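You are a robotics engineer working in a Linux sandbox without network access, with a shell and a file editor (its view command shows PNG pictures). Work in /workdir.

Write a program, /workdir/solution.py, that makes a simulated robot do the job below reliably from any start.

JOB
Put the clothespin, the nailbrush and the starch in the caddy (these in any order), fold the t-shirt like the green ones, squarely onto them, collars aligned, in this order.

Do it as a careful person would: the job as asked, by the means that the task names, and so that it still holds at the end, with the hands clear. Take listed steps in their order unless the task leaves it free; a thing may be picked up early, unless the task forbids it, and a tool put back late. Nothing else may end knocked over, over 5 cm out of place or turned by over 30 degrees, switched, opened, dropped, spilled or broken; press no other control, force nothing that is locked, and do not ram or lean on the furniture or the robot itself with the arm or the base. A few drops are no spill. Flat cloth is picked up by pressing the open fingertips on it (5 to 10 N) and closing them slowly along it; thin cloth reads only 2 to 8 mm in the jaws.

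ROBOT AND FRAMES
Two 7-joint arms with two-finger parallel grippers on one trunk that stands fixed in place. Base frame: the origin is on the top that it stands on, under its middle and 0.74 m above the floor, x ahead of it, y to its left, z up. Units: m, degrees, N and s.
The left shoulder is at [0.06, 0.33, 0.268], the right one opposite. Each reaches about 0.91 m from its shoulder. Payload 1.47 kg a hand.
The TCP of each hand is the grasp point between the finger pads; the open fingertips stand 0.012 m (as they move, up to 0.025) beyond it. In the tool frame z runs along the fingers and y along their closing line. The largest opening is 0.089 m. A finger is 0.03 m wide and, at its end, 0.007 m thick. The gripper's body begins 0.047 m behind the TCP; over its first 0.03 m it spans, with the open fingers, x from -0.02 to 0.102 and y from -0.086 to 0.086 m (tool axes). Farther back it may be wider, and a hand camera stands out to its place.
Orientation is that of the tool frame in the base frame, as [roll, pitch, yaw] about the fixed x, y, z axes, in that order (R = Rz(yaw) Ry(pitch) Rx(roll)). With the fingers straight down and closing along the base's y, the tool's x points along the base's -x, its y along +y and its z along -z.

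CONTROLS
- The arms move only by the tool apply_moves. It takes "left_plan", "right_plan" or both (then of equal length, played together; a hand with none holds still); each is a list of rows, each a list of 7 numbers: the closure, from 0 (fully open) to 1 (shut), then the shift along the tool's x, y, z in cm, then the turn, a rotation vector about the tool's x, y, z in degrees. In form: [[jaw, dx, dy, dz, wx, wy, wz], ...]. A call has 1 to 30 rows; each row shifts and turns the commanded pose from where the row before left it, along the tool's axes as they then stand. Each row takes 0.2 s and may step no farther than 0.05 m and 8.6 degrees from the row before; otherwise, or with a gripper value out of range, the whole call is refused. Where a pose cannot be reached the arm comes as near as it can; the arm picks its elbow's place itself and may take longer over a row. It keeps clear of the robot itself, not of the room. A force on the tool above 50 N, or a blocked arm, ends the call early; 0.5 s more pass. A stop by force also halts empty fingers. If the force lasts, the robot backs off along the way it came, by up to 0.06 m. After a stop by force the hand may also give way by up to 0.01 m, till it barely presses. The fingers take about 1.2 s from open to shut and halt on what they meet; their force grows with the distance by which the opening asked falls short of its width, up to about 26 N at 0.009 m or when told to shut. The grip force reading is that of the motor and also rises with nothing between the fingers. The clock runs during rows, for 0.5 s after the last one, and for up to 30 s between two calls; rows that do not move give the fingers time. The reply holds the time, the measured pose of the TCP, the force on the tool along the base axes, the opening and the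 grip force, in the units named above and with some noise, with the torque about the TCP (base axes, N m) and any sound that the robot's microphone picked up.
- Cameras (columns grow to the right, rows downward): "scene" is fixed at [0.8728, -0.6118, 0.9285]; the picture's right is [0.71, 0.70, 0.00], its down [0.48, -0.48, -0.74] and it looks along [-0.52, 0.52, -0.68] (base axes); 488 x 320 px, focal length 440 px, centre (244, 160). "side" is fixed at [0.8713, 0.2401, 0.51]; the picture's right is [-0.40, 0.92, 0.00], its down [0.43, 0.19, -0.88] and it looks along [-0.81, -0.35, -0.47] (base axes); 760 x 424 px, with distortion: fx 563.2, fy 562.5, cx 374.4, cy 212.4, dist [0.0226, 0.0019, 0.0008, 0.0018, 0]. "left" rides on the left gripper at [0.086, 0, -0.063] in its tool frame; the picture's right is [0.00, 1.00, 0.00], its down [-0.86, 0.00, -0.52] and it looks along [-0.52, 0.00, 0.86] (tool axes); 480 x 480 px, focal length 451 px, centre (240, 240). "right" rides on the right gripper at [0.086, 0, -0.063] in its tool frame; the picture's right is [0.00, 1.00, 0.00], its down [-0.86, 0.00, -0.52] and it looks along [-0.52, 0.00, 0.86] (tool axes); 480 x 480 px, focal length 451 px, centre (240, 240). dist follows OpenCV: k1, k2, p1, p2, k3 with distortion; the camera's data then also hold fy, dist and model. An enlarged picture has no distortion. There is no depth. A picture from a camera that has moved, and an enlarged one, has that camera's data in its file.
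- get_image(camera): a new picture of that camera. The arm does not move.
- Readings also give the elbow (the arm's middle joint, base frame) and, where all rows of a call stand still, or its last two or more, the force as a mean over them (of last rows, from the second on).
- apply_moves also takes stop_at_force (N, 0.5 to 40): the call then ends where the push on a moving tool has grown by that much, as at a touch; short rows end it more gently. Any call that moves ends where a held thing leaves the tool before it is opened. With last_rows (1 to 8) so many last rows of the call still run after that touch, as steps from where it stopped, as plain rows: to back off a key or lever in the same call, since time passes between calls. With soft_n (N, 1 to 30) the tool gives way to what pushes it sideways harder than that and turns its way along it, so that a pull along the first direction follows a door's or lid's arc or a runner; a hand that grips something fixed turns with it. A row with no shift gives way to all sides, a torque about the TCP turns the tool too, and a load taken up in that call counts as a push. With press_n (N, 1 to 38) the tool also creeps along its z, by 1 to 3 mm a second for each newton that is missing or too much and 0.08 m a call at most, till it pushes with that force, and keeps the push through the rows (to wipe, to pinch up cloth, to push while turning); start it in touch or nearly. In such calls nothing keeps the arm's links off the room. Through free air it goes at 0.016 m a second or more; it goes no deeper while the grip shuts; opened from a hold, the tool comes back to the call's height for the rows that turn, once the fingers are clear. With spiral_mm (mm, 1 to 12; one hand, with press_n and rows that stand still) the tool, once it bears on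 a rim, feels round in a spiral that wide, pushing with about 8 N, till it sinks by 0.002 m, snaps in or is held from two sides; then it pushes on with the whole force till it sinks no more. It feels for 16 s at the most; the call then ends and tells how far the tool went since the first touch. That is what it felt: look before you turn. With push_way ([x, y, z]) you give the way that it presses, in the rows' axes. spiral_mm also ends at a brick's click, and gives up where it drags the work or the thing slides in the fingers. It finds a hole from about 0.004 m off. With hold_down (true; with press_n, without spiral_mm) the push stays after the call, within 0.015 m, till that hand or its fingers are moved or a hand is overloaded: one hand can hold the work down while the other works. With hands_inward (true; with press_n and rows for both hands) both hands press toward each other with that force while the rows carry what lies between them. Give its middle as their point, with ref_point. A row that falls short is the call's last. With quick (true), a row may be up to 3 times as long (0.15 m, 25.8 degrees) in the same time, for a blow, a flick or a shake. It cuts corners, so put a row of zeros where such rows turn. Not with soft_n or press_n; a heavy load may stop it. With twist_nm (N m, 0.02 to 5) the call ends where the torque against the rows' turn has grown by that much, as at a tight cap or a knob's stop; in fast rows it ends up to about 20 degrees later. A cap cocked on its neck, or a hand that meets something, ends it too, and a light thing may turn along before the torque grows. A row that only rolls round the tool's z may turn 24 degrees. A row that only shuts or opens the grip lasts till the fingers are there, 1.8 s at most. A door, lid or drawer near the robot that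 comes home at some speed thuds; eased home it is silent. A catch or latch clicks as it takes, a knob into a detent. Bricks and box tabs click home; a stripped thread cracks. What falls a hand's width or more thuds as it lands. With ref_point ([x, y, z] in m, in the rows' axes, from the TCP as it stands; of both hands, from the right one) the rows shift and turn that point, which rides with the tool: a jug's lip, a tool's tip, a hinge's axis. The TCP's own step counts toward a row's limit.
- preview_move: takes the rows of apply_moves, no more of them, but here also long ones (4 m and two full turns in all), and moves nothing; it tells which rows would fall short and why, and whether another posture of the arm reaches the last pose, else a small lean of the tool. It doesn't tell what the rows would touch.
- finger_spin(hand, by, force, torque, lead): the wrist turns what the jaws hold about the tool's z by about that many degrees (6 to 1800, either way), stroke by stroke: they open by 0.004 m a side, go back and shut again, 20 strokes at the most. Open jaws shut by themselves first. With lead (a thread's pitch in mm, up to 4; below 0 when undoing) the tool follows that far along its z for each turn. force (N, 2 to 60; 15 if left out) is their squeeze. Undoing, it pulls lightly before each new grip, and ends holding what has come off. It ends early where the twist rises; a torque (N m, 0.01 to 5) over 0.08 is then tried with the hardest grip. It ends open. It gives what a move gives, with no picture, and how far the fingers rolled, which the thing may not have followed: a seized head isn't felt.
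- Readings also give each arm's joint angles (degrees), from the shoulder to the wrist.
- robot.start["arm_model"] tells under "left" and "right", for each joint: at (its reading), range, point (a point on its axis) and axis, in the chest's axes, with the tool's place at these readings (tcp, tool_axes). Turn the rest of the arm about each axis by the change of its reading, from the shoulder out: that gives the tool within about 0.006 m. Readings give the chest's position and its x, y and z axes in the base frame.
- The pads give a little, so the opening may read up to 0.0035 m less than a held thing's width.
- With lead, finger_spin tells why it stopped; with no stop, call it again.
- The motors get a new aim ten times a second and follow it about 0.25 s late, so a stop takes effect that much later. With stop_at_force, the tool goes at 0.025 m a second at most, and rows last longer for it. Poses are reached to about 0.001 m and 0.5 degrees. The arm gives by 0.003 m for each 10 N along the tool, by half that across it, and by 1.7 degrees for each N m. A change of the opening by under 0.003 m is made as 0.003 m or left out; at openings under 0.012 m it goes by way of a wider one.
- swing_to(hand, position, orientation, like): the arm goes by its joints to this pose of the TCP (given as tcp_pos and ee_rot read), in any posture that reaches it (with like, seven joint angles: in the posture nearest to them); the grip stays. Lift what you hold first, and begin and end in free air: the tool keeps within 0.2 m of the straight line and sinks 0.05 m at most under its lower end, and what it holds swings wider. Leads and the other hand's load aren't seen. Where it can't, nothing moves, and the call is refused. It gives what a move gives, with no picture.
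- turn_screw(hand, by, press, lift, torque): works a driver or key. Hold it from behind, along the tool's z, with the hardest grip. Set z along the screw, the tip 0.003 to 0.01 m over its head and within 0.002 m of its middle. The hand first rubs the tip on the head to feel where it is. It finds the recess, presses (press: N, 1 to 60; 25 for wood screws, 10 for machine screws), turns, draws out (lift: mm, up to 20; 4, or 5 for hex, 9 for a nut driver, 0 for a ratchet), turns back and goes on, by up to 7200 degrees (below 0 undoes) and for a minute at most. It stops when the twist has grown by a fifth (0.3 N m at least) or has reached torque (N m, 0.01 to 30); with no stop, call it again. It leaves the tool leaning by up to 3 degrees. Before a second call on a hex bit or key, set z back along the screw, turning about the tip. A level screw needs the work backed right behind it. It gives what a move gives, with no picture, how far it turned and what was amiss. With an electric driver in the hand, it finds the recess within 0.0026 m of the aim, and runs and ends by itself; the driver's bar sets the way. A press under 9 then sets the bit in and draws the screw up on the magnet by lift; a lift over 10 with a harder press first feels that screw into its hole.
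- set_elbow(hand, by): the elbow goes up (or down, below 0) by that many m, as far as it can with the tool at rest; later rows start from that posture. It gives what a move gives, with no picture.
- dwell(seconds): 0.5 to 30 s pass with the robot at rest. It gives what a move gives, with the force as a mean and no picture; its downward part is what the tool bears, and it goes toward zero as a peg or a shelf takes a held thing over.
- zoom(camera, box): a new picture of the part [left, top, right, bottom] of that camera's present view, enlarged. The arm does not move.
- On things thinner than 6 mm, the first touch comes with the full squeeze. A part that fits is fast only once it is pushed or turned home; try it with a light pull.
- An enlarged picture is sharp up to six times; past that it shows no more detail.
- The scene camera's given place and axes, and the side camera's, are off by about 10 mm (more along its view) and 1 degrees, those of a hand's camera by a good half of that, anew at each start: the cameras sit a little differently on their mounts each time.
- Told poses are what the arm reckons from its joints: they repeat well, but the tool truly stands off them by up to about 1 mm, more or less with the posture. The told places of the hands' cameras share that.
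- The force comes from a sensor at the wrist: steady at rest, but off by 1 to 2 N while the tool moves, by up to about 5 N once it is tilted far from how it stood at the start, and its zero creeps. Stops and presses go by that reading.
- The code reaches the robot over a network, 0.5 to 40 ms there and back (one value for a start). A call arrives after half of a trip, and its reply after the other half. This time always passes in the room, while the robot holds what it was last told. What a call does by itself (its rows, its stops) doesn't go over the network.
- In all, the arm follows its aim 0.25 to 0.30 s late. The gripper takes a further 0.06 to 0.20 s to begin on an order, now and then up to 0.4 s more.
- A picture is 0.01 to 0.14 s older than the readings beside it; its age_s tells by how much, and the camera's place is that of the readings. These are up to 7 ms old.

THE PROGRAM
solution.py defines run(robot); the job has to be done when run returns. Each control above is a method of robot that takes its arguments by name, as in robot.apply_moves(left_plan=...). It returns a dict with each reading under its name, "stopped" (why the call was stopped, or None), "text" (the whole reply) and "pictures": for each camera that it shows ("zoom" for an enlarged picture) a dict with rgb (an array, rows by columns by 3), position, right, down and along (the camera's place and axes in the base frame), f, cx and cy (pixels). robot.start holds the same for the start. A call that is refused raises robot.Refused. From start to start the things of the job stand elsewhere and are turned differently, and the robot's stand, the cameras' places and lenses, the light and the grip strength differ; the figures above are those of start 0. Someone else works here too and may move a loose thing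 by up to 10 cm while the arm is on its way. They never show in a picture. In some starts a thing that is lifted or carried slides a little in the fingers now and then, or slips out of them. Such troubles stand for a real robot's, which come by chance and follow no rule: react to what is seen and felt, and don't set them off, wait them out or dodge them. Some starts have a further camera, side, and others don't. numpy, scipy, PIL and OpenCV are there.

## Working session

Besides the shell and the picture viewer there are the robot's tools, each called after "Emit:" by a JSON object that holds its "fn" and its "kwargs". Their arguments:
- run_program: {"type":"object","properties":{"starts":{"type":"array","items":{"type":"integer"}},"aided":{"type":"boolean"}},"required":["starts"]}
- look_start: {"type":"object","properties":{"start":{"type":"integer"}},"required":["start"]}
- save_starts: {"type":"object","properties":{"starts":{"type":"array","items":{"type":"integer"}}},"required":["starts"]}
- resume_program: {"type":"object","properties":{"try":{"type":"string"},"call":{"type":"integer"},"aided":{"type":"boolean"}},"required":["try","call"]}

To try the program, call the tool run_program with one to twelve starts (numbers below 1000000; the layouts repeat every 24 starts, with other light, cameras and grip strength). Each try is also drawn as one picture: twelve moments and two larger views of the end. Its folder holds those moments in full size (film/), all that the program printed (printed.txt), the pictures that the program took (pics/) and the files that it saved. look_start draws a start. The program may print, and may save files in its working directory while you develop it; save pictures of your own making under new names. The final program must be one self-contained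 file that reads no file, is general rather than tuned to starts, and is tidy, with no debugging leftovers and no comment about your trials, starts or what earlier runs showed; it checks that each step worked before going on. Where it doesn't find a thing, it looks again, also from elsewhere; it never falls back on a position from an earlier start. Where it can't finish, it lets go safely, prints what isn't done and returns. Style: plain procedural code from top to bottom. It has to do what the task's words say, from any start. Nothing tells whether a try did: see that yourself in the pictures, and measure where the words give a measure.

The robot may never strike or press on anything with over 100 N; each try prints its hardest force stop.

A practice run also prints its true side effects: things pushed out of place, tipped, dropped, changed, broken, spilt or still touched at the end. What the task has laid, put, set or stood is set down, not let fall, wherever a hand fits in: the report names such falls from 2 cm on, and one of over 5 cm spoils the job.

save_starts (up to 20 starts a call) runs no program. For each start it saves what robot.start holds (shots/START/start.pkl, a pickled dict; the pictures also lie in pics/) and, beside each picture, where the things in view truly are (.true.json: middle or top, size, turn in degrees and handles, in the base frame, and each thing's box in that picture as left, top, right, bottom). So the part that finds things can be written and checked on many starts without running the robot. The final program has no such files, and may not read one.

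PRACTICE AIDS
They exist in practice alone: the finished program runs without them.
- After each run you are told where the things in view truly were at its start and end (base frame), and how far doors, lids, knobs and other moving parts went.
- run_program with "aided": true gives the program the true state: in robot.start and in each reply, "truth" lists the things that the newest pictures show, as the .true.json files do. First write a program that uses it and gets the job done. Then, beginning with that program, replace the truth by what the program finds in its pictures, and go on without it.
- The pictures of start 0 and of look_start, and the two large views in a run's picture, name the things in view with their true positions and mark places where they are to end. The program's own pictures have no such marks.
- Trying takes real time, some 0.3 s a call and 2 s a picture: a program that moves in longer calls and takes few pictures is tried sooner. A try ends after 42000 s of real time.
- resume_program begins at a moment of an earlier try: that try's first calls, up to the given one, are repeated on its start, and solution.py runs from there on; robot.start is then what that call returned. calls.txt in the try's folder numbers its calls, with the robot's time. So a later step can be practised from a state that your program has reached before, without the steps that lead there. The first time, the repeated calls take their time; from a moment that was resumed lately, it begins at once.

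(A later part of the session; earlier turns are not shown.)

View /workdir/view/b.png

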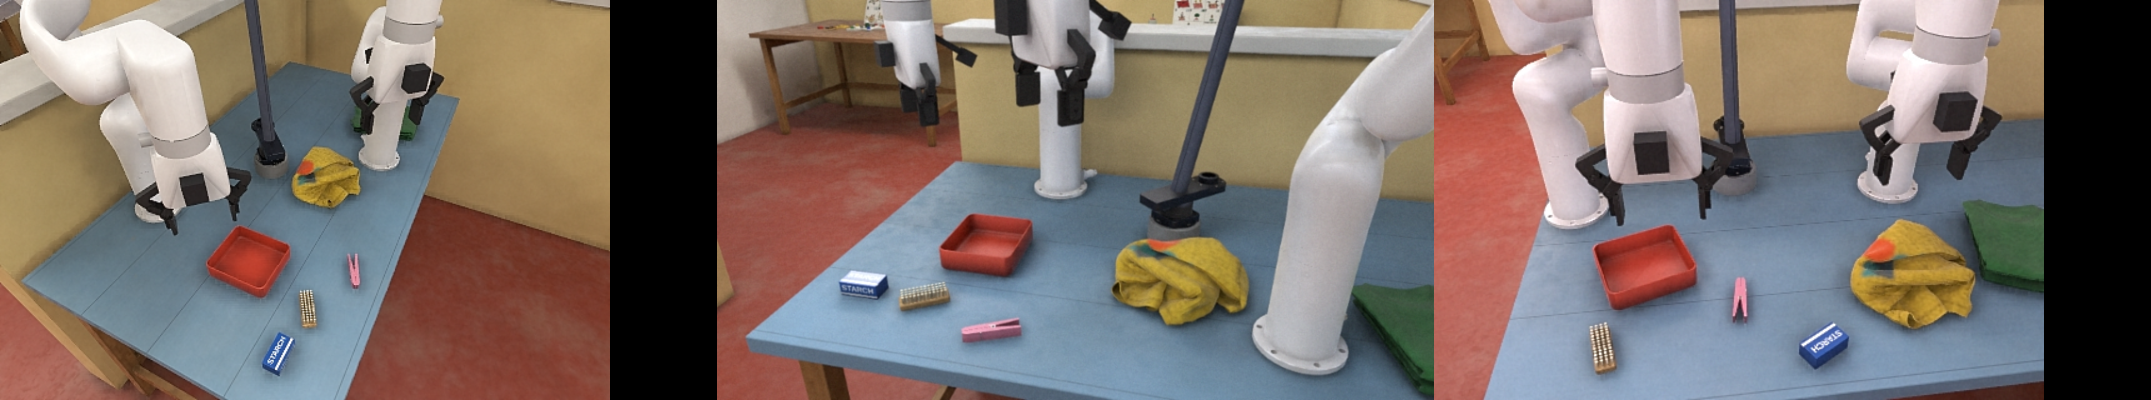

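```bash
cd /workdir && wc -l src/*.py solution.py && cat b.sh
```

```text
    75 src/a_head.py
   166 src/b_move.py
   172 src/c_see.py
   191 src/d_items.py
    30 src/dev.py
   203 src/e_shapes.py
   315 src/f_cloth.py
   137 src/g_pile.py
    78 src/h_run.py
     1 src/q0.py
     1 src/q1.py
   190 src/x007.py
    89 src/x008.py
    37 src/x010.py
     5 src/x013.py
  1372 solution.py
  3062 total
#!/bin/bash
cd /workdir; ./build.sh solution.py a_head.py b_move.py c_see.py e_shapes.py d_items.py f_cloth.py g_pile.py dev.py "$@"; python3 -c "import ast;ast.parse(open('/workdir/solution.py').read())"
```

```bash
cd /workdir && cat src/a_head.py src/b_move.py
```

```text
import heapq
import itertools

import cv2
import numpy as np
from scipy.ndimage import gaussian_filter1d, uniform_filter1d
from scipy.optimize import least_squares
from scipy.spatial.transform import Rotation

LEFT, RIGHT = HANDS = ("left", "right")
SHOULDER = {LEFT: np.array([0.06, 0.33]), RIGHT: np.array([0.06, -0.33])}
SHOULDER_Z = 0.268
MAST = np.array([-0.02, 0.0])
CAMERA_IN_TOOL = np.array([0.086, 0.0, -0.063])
FINGERS_DOWN = Rotation.from_euler("xyz", [180, 0, 180], degrees=True)
MAX_OPENING = 0.089
TIP = 0.025  # the fingertips stand this far beyond the TCP at small openings

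# Length, width and height of the rigid things.
SIZE = {
    "starch": (0.066, 0.036, 0.026),
    "nailbrush": (0.078, 0.030, 0.024),
    "clothespin": (0.085, 0.022, 0.016),
    "caddy": (0.150, 0.135, 0.042),
    "pile": (0.218, 0.184, 0.038),
}

# The robot, its last readings, the openings asked and the camera mount errors.
state = {}


# ---------------------------------------------------------------- geometry

def unit(v):
    return np.asarray(v, float) / max(np.linalg.norm(v), 1e-9)


def direction(degrees):
    return np.array([np.cos(np.radians(degrees)), np.sin(np.radians(degrees))])


def angle_of(v):
    return np.degrees(np.arctan2(v[1], v[0]))


def left_of(v):
    return np.array([-v[1], v[0]])


def distance(a, b):
    return float(np.linalg.norm(np.asarray(a)[:2] - np.asarray(b)[:2]))


def box_along(points, axis):
    """Middle, length and width of the box round the points that lies along axis."""
    axes = np.array([axis, left_of(axis)])
    low, high = (points @ axes.T).min(0), (points @ axes.T).max(0)
    return (low + high) / 2 @ axes, *(high - low)


def tightest_axis(points):
    """The long direction of the smallest rectangle round the points."""
    _, (a, b), turn = cv2.minAreaRect(np.float32(points * 1000))
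    return direction(turn if a > b else turn + 90)


def area_of(polygon):
    return cv2.contourArea(np.float32(polygon))


def depth_in(polygon, point):
    """Distance of the point from the polygon's edge, below zero outside."""
    return cv2.pointPolygonTest(np.float32(polygon * 1000), tuple(map(float, point[:2] * 1000)), True) / 1000


# ---------------------------------------------------------------- arm poses
# A pose is [x, y, z, yaw, lean x, lean y, opening]. The yaw is not wrapped, since the wrist cannot
# turn through its stop; the jaws close across it and the camera sits on its back side. The lean is
# the way, in degrees, in which the fingers point off the vertical.

class NotDone(Exception):
    """A step could not be done."""


def attitude(pose):
    lean = Rotation.from_rotvec([pose[5], -pose[4], 0], degrees=True)
    return lean * Rotation.from_euler("z", pose[3], degrees=True) * FINGERS_DOWN


def fingers_of(pose):
    """The direction in which the fingers point."""
    lean = np.radians(np.hypot(*pose[4:6]))
    return np.append(np.sin(lean) * unit(pose[4:6]), -np.cos(lean))


def bearing(hand, point):
    """Direction from the shoulder to the point; the wrist's stop lies at this yaw."""
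    angle = angle_of(np.asarray(point)[:2] - SHOULDER[hand])
    return (angle + 160) % 360 - 160


def pose_now(hand):
    readings = state["readings"]
    place = np.array(readings[hand + "_tcp_pos"], float)
    turn = Rotation.from_euler("xyz", readings[hand + "_ee_rot"], degrees=True)
    fingers = turn.apply([0, 0, 1])
    lean = unit(fingers[:2]) * np.degrees(np.arccos(np.clip(-fingers[2], -1, 1)))
    yaw = (attitude([0, 0, 0, 0, *lean]) * FINGERS_DOWN.inv()).inv() * turn * FINGERS_DOWN.inv()
    yaw = yaw.as_rotvec(degrees=True)[2]
    wrist = readings[hand + "_joint angles"][6] * (1 if hand == LEFT else -1)
    yaw += 360 * np.round((bearing(hand, place) + 180 + wrist - yaw) / 360)
    return np.array([*place, yaw, *lean, state["opening"][hand]])


def in_reach(hand, pose):
    """True where the arm is neither stretched out nor has its elbow far behind the shoulder."""
    fingers = fingers_of(pose)
    flange = pose[:3] - 0.247 * fingers - np.append(SHOULDER[hand], SHOULDER_Z)
    wrist = flange - 0.076 * unit(flange - (flange @ fingers) * fingers)
    span = np.linalg.norm(wrist)
    if not 0.125 < span < 0.615 or np.hypot(*flange[:2]) < 0.188:
        return False
    rise = np.arcsin(wrist[2] / span) + np.arccos((span ** 2 - 0.0346) / (0.595 * span))
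    return 0.298 * np.cos(rise) > (-0.15 if hand == LEFT else -0.11)


def pose_at(hand, point, z, yaw, opening, lean=(0, 0), leeway=84):
    """The pose with the fingertips at the point and height, leaning no more than the arm needs."""
    outward = unit(np.asarray(point) - SHOULDER[hand])
    for extra in sorted(range(-min(leeway, 60), leeway + 1, 3), key=abs):
        pose = np.array([*point, z, yaw, *(np.asarray(lean) + extra * outward), opening])
        pose[:3] -= TIP * fingers_of(pose)
        if in_reach(hand, pose):
            return pose
    raise NotDone(f"the {hand} hand does not reach {np.round(point, 2)}")


def pinch_pose(hand, point, z, yaw, opening, tilt=0):
    """A pose in which both fingertips come down at once: it leans only about the closing line."""
    changes = itertools.product(range(-36, 37, 3), range(-60, 61, 10))
    for extra, turn in sorted(changes, key=lambda change: abs(change[0]) + 0.4 * abs(change[1])):
        rise = 0.015 * abs(np.sin(np.radians(tilt + extra)))
        pose = np.array([*point, z + rise, yaw + turn, *((tilt + extra) * direction(yaw + turn)), opening])
        pose[:3] -= TIP * fingers_of(pose)
        if in_reach(hand, pose) and 15 < pose[3] - bearing(hand, point) < 345:
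            return pose
    raise NotDone(f"the {hand} hand does not reach {np.round(point, 2)}")


def wound(hand, point, yaw):
    """The same yaw, within the wrist's range."""
    return bearing(hand, point) + (yaw - bearing(hand, point)) % 360


def half_turns(hand, stations):
    """The half turns to add to the yaws of (point, yaw) stations to keep the wrist off its stop."""
    wrist = [yaw - bearing(hand, point) for point, yaw in stations]
    return 180 * round(1 - (max(wrist) + min(wrist)) / 360)


def eye_pose(hand, point, z, yaw):
    """The pose in which the hand's camera stands over the point and looks straight down."""
    pose = np.array([*point, z, wound(hand, point, yaw), *(-31 * direction(yaw)), MAX_OPENING])
    pose[:3] -= attitude(pose).apply(CAMERA_IN_TOOL)
    return pose


def changed(pose, rise=0.0, opening=None, shift=(0, 0)):
    return np.array([*(pose[:2] + shift), pose[2] + rise, *pose[3:6], pose[6] if opening is None else opening])


# ---------------------------------------------------------------- moving

def row_between(a, b):
    back = attitude(a).inv()
    closure = np.clip(1 - b[6] / MAX_OPENING, 0, 1)
    return [float(v) for v in (closure, *back.apply(b[:3] - a[:3]) * 100, *(back * attitude(b)).as_rotvec(degrees=True))]


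def move(*legs, step=0.045, **options):
    """Go through legs, each a dict of a pose for one hand or both. True if nothing ended the move early."""
    hands = [hand for hand in HANDS if any(hand in leg for leg in legs)]
    paths = {hand: [pose_now(hand)] for hand in hands}
    if step > 0.05:
        options["quick"] = True
    for leg in legs:
        ends = {hand: leg.get(hand, paths[hand][-1]) for hand in hands}
        gaps = {hand: ends[hand] - paths[hand][-1] for hand in hands}
        rows = max(max(np.linalg.norm(gap[:3]) / step,
                       (abs(gap[3]) + np.linalg.norm(gap[4:6])) / (20 if step > 0.05 else 8.2)) for gap in gaps.values())
        rows = max(1, int(np.ceil(rows)))
        for hand in hands:
            paths[hand] += [ends[hand] - np.append(gaps[hand][:6], 0) * k / rows for k in range(rows)[::-1]]
    for first in range(0, len(paths[hands[0]]) - 1, 30):
        parts = {hand: path[first:first + 31] for hand, path in paths.items()}
        plans = {hand + "_plan": list(map(row_between, part, part[1:])) for hand, part in parts.items()}
        reply = state["readings"] = state["robot"].apply_moves(**plans, **options)
        state["opening"].update({hand: part[-1][6] for hand, part in parts.items()})
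        report(reply, hands, len(parts[hands[0]]) - 1)  # DEV
        if reply["stopped"] or "short by" in reply["text"]:
            return False
    return True


def carry(*legs, **options):
    if not move(*legs, **options):
        raise NotDone(f"a move ended early ({state['readings']['stopped'] or 'out of reach'})")


def travel(hand, pose):
    """Take the hand to the pose through free air, with the elbow upright. True if it got there."""
    if tips_now(hand)[2] < 0.13:
        move({hand: changed(pose_now(hand), 0.14 - tips_now(hand)[2])}, step=0.1)
    high, side = changed(pose, max(0, 0.165 - pose[2])), 1 if hand == LEFT else -1
    heading = bearing(hand, high[:3] - 0.247 * fingers_of(high))
    upright = [-side * heading, -10, 0, 110, 0, 80, side * (high[3] - heading - 180)]
    try:
        state["readings"] = state["robot"].swing_to(hand=hand, position=high[:3].tolist(), like=list(map(float, upright)),
                                                    orientation=attitude(high).as_euler("xyz", degrees=True).tolist())
        log("  swung", hand, np.round(upright), state["readings"][hand + "_joint angles"], state["readings"]["time_s"], state["readings"]["stopped"] or "", (pose_now(hand) - high)[:6].round(3))  # DEV
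    except state["robot"].Refused as refusal:
        log("refused", hand, high.round(2), refusal)  # DEV
        move({hand: high}, step=0.12)
    gap = np.abs(pose - pose_now(hand))
    return max(gap[:3].max(), gap[3:6].max() / 1000, gap[6]) < 0.003 or move({hand: pose})


def opening_of(hand):
    return state["readings"][hand + "_opening"]


def tips_now(hand):
    pose = pose_now(hand)
    return pose[:3] + TIP * fingers_of(pose)


def park(hand):
    side = 1 if hand == LEFT else -1
    travel(hand, pose_at(hand, (0.4, 0.45 * side), 0.22, 180 - 60 * side, MAX_OPENING))
```

```bash
cd /workdir && cat src/h_run.py src/x013.py src/dev.py src/g_pile.py
```

```text
# ---------------------------------------------------------------- the job

def shirt_hull(outline):
    return evenly(cv2.convexHull(np.float32(outline))[:, 0], 0.03)


def bring_pile(frame, outline):
    """Only the left hand reaches the pile where it stands, so slide it next to the folded shirt."""
    look_at_pile([state["pile"]["middle"], *PILE_LOOKOUTS])
    pile = state["pile"]
    state.setdefault("pile home", (pile["middle"], pile["frame"][2]))
    breadth = (footprint(pile, "pile") - pile["middle"])[:, 1].max()
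    bundle = footprint(dict(middle=placed(frame, (0.11, 0)), axis=direction(frame[2])), "pile")
    push_pile(np.array([0.385, outline[:, 1].max() + 0.07 + breadth]), 180, bundle)


def return_pile(covered):
    """Slide the pile back to where it stood."""
    if "pile home" in state:
        push_pile(*state["pile home"], None if covered else shirt_hull(overview()[1]))


def stack_shirt(last_chance):
    """Fold the shirt and lay it on the pile. Gives what is amiss, or None."""
    try:
        frame, outline = fold_shirt()
        watch([*outline.mean(0), 0.02], 0.17)  # DEV
        tag("dock")  # DEV
        bring_pile(frame, outline)
        tag("lay")  # DEV
        lay_on_pile(frame, outline)
    except NotDone as mishap:
        log("NOTDONE", mishap)  # DEV
        put_down()
        tag("undo")  # DEV
        return_pile(covered=False)
        return str(mishap)
    fault, outline = fault_on_pile()
    log("fault", fault)  # DEV
    if V["redo"] and not state.get("redone"): state["redone"] = fault = "forced"  # DEV
    elif V["redo"] is False: last_chance = True  # DEV
    if fault and not last_chance and outline is not None:
        tag("fetch")  # DEV
        fetch_shirt(outline)
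    tag("home")  # DEV
    return_pile(covered=last_chance or not fault)
    if V["redo"] is False: return None  # DEV
    return fault


def run(robot):
    state.clear()
    state.update(robot=robot, readings=robot.start, opening={hand: MAX_OPENING for hand in HANDS},
                 mount={hand: np.zeros(6) for hand in HANDS}, greys={hand: np.zeros((0, 3)) for hand in HANDS})
    variants(robot)  # DEV
    try:
        tag("survey")  # DEV
        survey()
        tag("items")  # DEV
        log("failed", fill_caddy(), look_at_caddy())  # DEV
        tag("room")  # DEV
        state["work"], shift = plan_room()
        home = state["caddy"]["middle"]
        log("room", state["work"].round(3), shift.round(3))  # DEV
        slide_caddy(home + shift)
        for attempt in range(3):
            fault = stack_shirt(last_chance=attempt == 2)
            if fault is None:
                break
        tag("back")  # DEV
        fault_on_pile()  # DEV
        park(LEFT)
        slide_caddy(home)
        park(RIGHT)
    except (Exception, SystemExit):  # DEV
        log(traceback.format_exc())  # DEV
def variants(robot):
    keep_truth(robot.start); k = startno() // 24 % 12; state["t0"] = time.time()
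    V.update(limit=4800, redo=False, hem=(0.078, 0.086)[k % 2])
    V.update([dict(inset=0.013, jaws=0.046, gather=0.035), dict(inset=0.009, jaws=0.038, gather=0.03)][k // 2 % 2])
    log(k, V)
import os, pickle, time, traceback
def log(*a):
    with open('log.txt','a') as f: print(*a,file=f)
def startno(): return int(os.getcwd().split('start')[-1].split('_')[0])
def truth(name='yellow t-shirt'):
    return state.setdefault('truth',{}).get(name)
def keep_truth(r):
    for t in r.get('truth') or []: state.setdefault('truth',{})[t['name']]=t
    g=[(t['centre'],t['yaw']) for t in r.get('truth') or [] if 'green' in t['name']]
    if g: state['greens']=g
def report(r,hs,n):
    t=time.time(); dt=t-state.get('clock',t); state['clock']=t
    log(f"  [{state.get('tag','')}] rows {n} t {r['time_s']} real {dt:.0f}",*[f"{h[0]} {tips_now(h).round(3).tolist()} {pose_now(h)[3:6].round().astype(int).tolist()} F{r[h+'_ft_force']} o{r[h+'_opening']} g{r[h+'_gripper_force']} e{r[h+'_elbow'][0]:.2f}" for h in hs],r['stopped'] or '',*[l[:260] for l in r['text'].split('\n') if 'short' in l or 'sound' in l.lower()])
def save(r,name):
    state['n']=state.get('n',0)+1
    pickle.dump(dict(r,state={k:v for k,v in state['readings'].items() if k not in('pictures','truth','arm_model')},mount=state['mount']),open(f"{state['n']:02d}_{state.get('tag','')}_{name}.pkl",'wb'))
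def look(hand):
    r=state['robot'].get_image(camera=hand); keep_truth(r); save(r,hand)
    view=dict(r['pictures'][hand],hand=hand); view['masks']=colour_masks(hand,view['rgb']); return view
def watch(c,half,name=''):
    for cam in ('scene','side'):
        p=state['robot'].start['pictures'].get(cam)
        if p is None: continue
        d=np.array(c)-p['position']; z=d@p['along']; u=d@p['right']/z*p['f']+p['cx']; v=d@p['down']/z*p['f']+p['cy']; k=half/z*p['f']
        H,W=p['rgb'].shape[:2]; box=[int(max(0,u-k)),int(max(0,v-k)),int(min(W,u+k)),int(min(H,v+k))]
        if box[2]-box[0]>20 and box[3]-box[1]>20:
            try: r=state['robot'].zoom(camera=cam,box=box); keep_truth(r); save(r,name+cam)
            except state['robot'].Refused as e: log('refused',e)
def tag(t): state['tag']=t
V = {}
# ---------------------------------------------------------------- onto the pile

PILE_TOP = 0.042
PUSH_JAWS = 0.07


def follow_pile(near, covered):
    """Find the pile again close to a point, with the shirt on it or without. Gives the view."""
    view = look_down(LEFT, near, 0.5)
    mask = view["masks"]["pile"] | (shirt_mask(view) if covered else 0)
    patches = [patch for patch in outlines(view, mask, SIZE["pile"][2], bridge=0.016) if area_of(patch) > 0.025]
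    if not patches:
        look_at_pile(PILE_LOOKOUTS)
        return view
    outline, before = min(patches, key=lambda patch: distance(patch.mean(0), near)), state["pile"]["frame"][2]
    angle = before + (angle_of(tightest_axis(outline)) - before + 45) % 90 - 45
    middle = box_along(outline, direction(angle))[0]
    state["pile"] = dict(middle=middle, axis=direction(angle), frame=np.append(middle - 0.109 * direction(angle), angle))
    log("pile now", middle.round(3), round(angle, 1), "aim", np.round(near, 3), state.get("greens"))  # DEV
    return view


def push_pose(middle, facing, depth, slant, flip, tilt):
    """The left hand's pose with both fingertips against a side of the pile, or None where it has no such pose."""
    point = middle - direction(facing + slant) * (depth / 2 + 0.017) / np.cos(np.radians(slant))
    yaw, lean = wound(LEFT, point, facing + flip), tilt * direction(facing)
    try:
        pose = pose_at(LEFT, point, -0.002, yaw, PUSH_JAWS, lean, leeway=9)
    except NotDone:
        return None
    rise = np.abs(direction(yaw - angle_of(pose[4:6]))) @ (0.015, 0.042) * np.sin(np.radians(np.hypot(*pose[4:6])))
    return changed(pose, rise) if 15 < yaw - bearing(LEFT, point) < 345 else None


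def next_push(target, heading, obstacles, tilt):
    """The first of a few straight pushes that take the pile to the target: the hand's poses and the pile's shift."""
    pile = state["pile"]
    rim = evenly(footprint(pile, "pile"), 0.015) - pile["middle"]
    steered = pile["frame"][2] + np.clip((heading - pile["frame"][2] + 180) % 360 - 180, -6, 6) - 2

    def crowding(middle):
        return max(0.06 - depth_in(state["table"], middle),
                   *(depths_in(obstacle, rim + middle).max() + 0.02 for obstacle in obstacles))

    allowed, order = max(0.0, crowding(pile["middle"])) + 0.002, itertools.count()
    queue, seen = [(0.0, 0, 0.0, pile["middle"], None)], set()
    while queue and len(seen) < 300:
        _, _, cost, middle, first = heapq.heappop(queue)
        if first and distance(middle, target) <= 0.018:
            return first
        if tuple(middle // 0.035) in seen:
            continue
        seen.add(tuple(middle // 0.035))
        for side, slant, flip in itertools.product(range(4), (0, -7, 7, -15, 15), (0, 180)):
            facing, poses = steered + 90 * side, []
            for length in np.arange(-0.03, 0.42, 0.015):
                shift = length * direction(facing + slant)
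                poses.append(push_pose(middle + shift, facing, SIZE["pile"][side % 2], slant, flip, tilt))
                if poses[-1] is None or length > 0.01 and crowding(middle + shift) > allowed:
                    break
                if length > 0.01:
                    spent, left = cost + 1 + 0.005 * abs(slant) + length, distance(middle + shift, target)
                    heapq.heappush(queue, (spent + (left > 0.018) + 2 * left, next(order), spent, middle + shift,
                                           first or (poses[:], shift)))
    raise NotDone("there is no way to push the pile")


def push_pile(target, heading, bundle=None):
    """Slide the pile over the table to the target, past the folded shirt or else with the shirt on it."""
    covered = bundle is None
    for _ in range(7):
        if distance(state["pile"]["middle"], target) < 0.027:
            return
        t0 = time.time()  # DEV
        poses, shift = next_push(target, heading, robot_footprints() + ([] if covered else [bundle]), 18 if covered else 0)
        log("push", shift.round(3), round((angle_of(shift) - state["pile"]["frame"][2]) % 360), round(time.time() - t0, 1))  # DEV
        if travel(LEFT, changed(poses[0], 0.13)):
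            move({LEFT: changed(poses[0], 0.05)})
            move({LEFT: poses[0]}, stop_at_force=6)
            raised = pose_now(LEFT)[2] - poses[0][2]
            if raised < 0.012:
                move(*({LEFT: changed(pose, raised * (raised > 0.002))} for pose in poses[1:]))
            move({LEFT: changed(pose_now(LEFT), 0.004, shift=-0.025 * unit(shift))})
        follow_pile(state["pile"]["middle"] + shift, covered)
    raise NotDone("the pile does not slide to its place")


def spine_poses(frame, z, lean=0):
    """Poses of both shut hands close together across a frame, leaning apart."""
    return {hand: pose_at(hand, placed(frame, (0, across)), z, frame[2] + 270, 0, (-lean, -tilt) @ axes_of(frame))
            for hand, (across, tilt) in SPINE_GRIPS.items()}


SPINE_GRIPS = {LEFT: (0.07, 8), RIGHT: (-0.07, -12)}  # each hand's place across the shirt, and its tilt


def lay_on_pile(frame, outline):
    """Hang the folded shirt from its spine and lay it on the pile like a page, so that its front comes up."""
    pinch({hand: pinch_pose(hand, placed(frame, (V["inset"], across)), 0.014, frame[2] + 270, V["jaws"], tilt)
           for hand, (across, tilt) in SPINE_GRIPS.items()}, force=8)
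    length = in_frame(frame, outline)[:, 0].max()
    hang = length - V["gather"]
    end = np.append(placed(state["pile"]["frame"], (0.102 + length / 2 - hang, 0)), state["pile"]["frame"][2] % 360 - 181.8)
    log("lay", frame.round(3), round(length, 3), end.round(3))  # DEV

    def shifted(start, along):
        return np.append(placed(start, (along, 0)), start[2])

    lifted, above = shifted(frame, 0.11), shifted(end, -hang - 0.005)
    carry(spine_poses(shifted(frame, 0.037), 0.08),
          *(spine_poses(lifted + (above - lifted) * share, PILE_TOP + hang + 0.04) for share in np.linspace(0, 1, 5)))
    watch([*above[:2], 0.17], 0.2, "over")  # DEV
    carry(*(spine_poses(end + (above - end) * share, PILE_TOP + 0.016 + rise * hang, lean) for share, rise, lean in
            ((0.96, 0.85, 3), (0.72, 0.62, 11), (0.36, 0.32, 20), (0.11, 0.1, 25), (0, 0, 28))), step=0.03)
    release(HANDS)
    park(RIGHT)


def fault_on_pile():
    """What is amiss with the shirt on the pile, or None, and its outline."""
    frame = state["pile"]["frame"]
    view = look_down(LEFT, state["pile"]["middle"], 0.5)
    outline = shirt_outline(view, PILE_TOP + 0.016)
    watch([*state["pile"]["middle"], 0.04], 0.17, "res")  # DEV
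    if outline is None or not shows_print(view):
        return "its front does not show", outline
    local, neck = in_frame(frame, evenly(outline, 0.002)), neck_of(outline, frame)
    beyond = np.array([FOLDED.min(0) - local.min(0), local.max(0) - FOLDED.max(0)]) - (0.005, 0.002)
    sides = [side * local[(side * local[:, 1] > 0) & (np.abs(local[:, 0] - 0.1) < 0.085), 1] for side in (1, -1)]
    log("result", beyond.round(3).tolist(), "fill", round(area_of(outline) / np.prod(np.ptp(local, axis=0)), 3), "neck", neck is not None and in_frame(frame, neck).round(3), "out", [len(s) and round(s.max() - np.median(s), 3) for s in sides])  # DEV
    if max(np.abs(beyond).max(), np.abs(beyond.sum(0)).max()) > 0.024:
        return "its edges are off the pile's", outline
    if area_of(outline) < 0.8 * np.prod(np.ptp(local, axis=0)) or any(side.max() - np.median(side) > 0.017 for side in sides):
        return "it is not square", outline
    if neck is None or abs(in_frame(frame, neck)[1]) > 0.022:
        return "its collar is not in the middle", outline
    return None, outline
```

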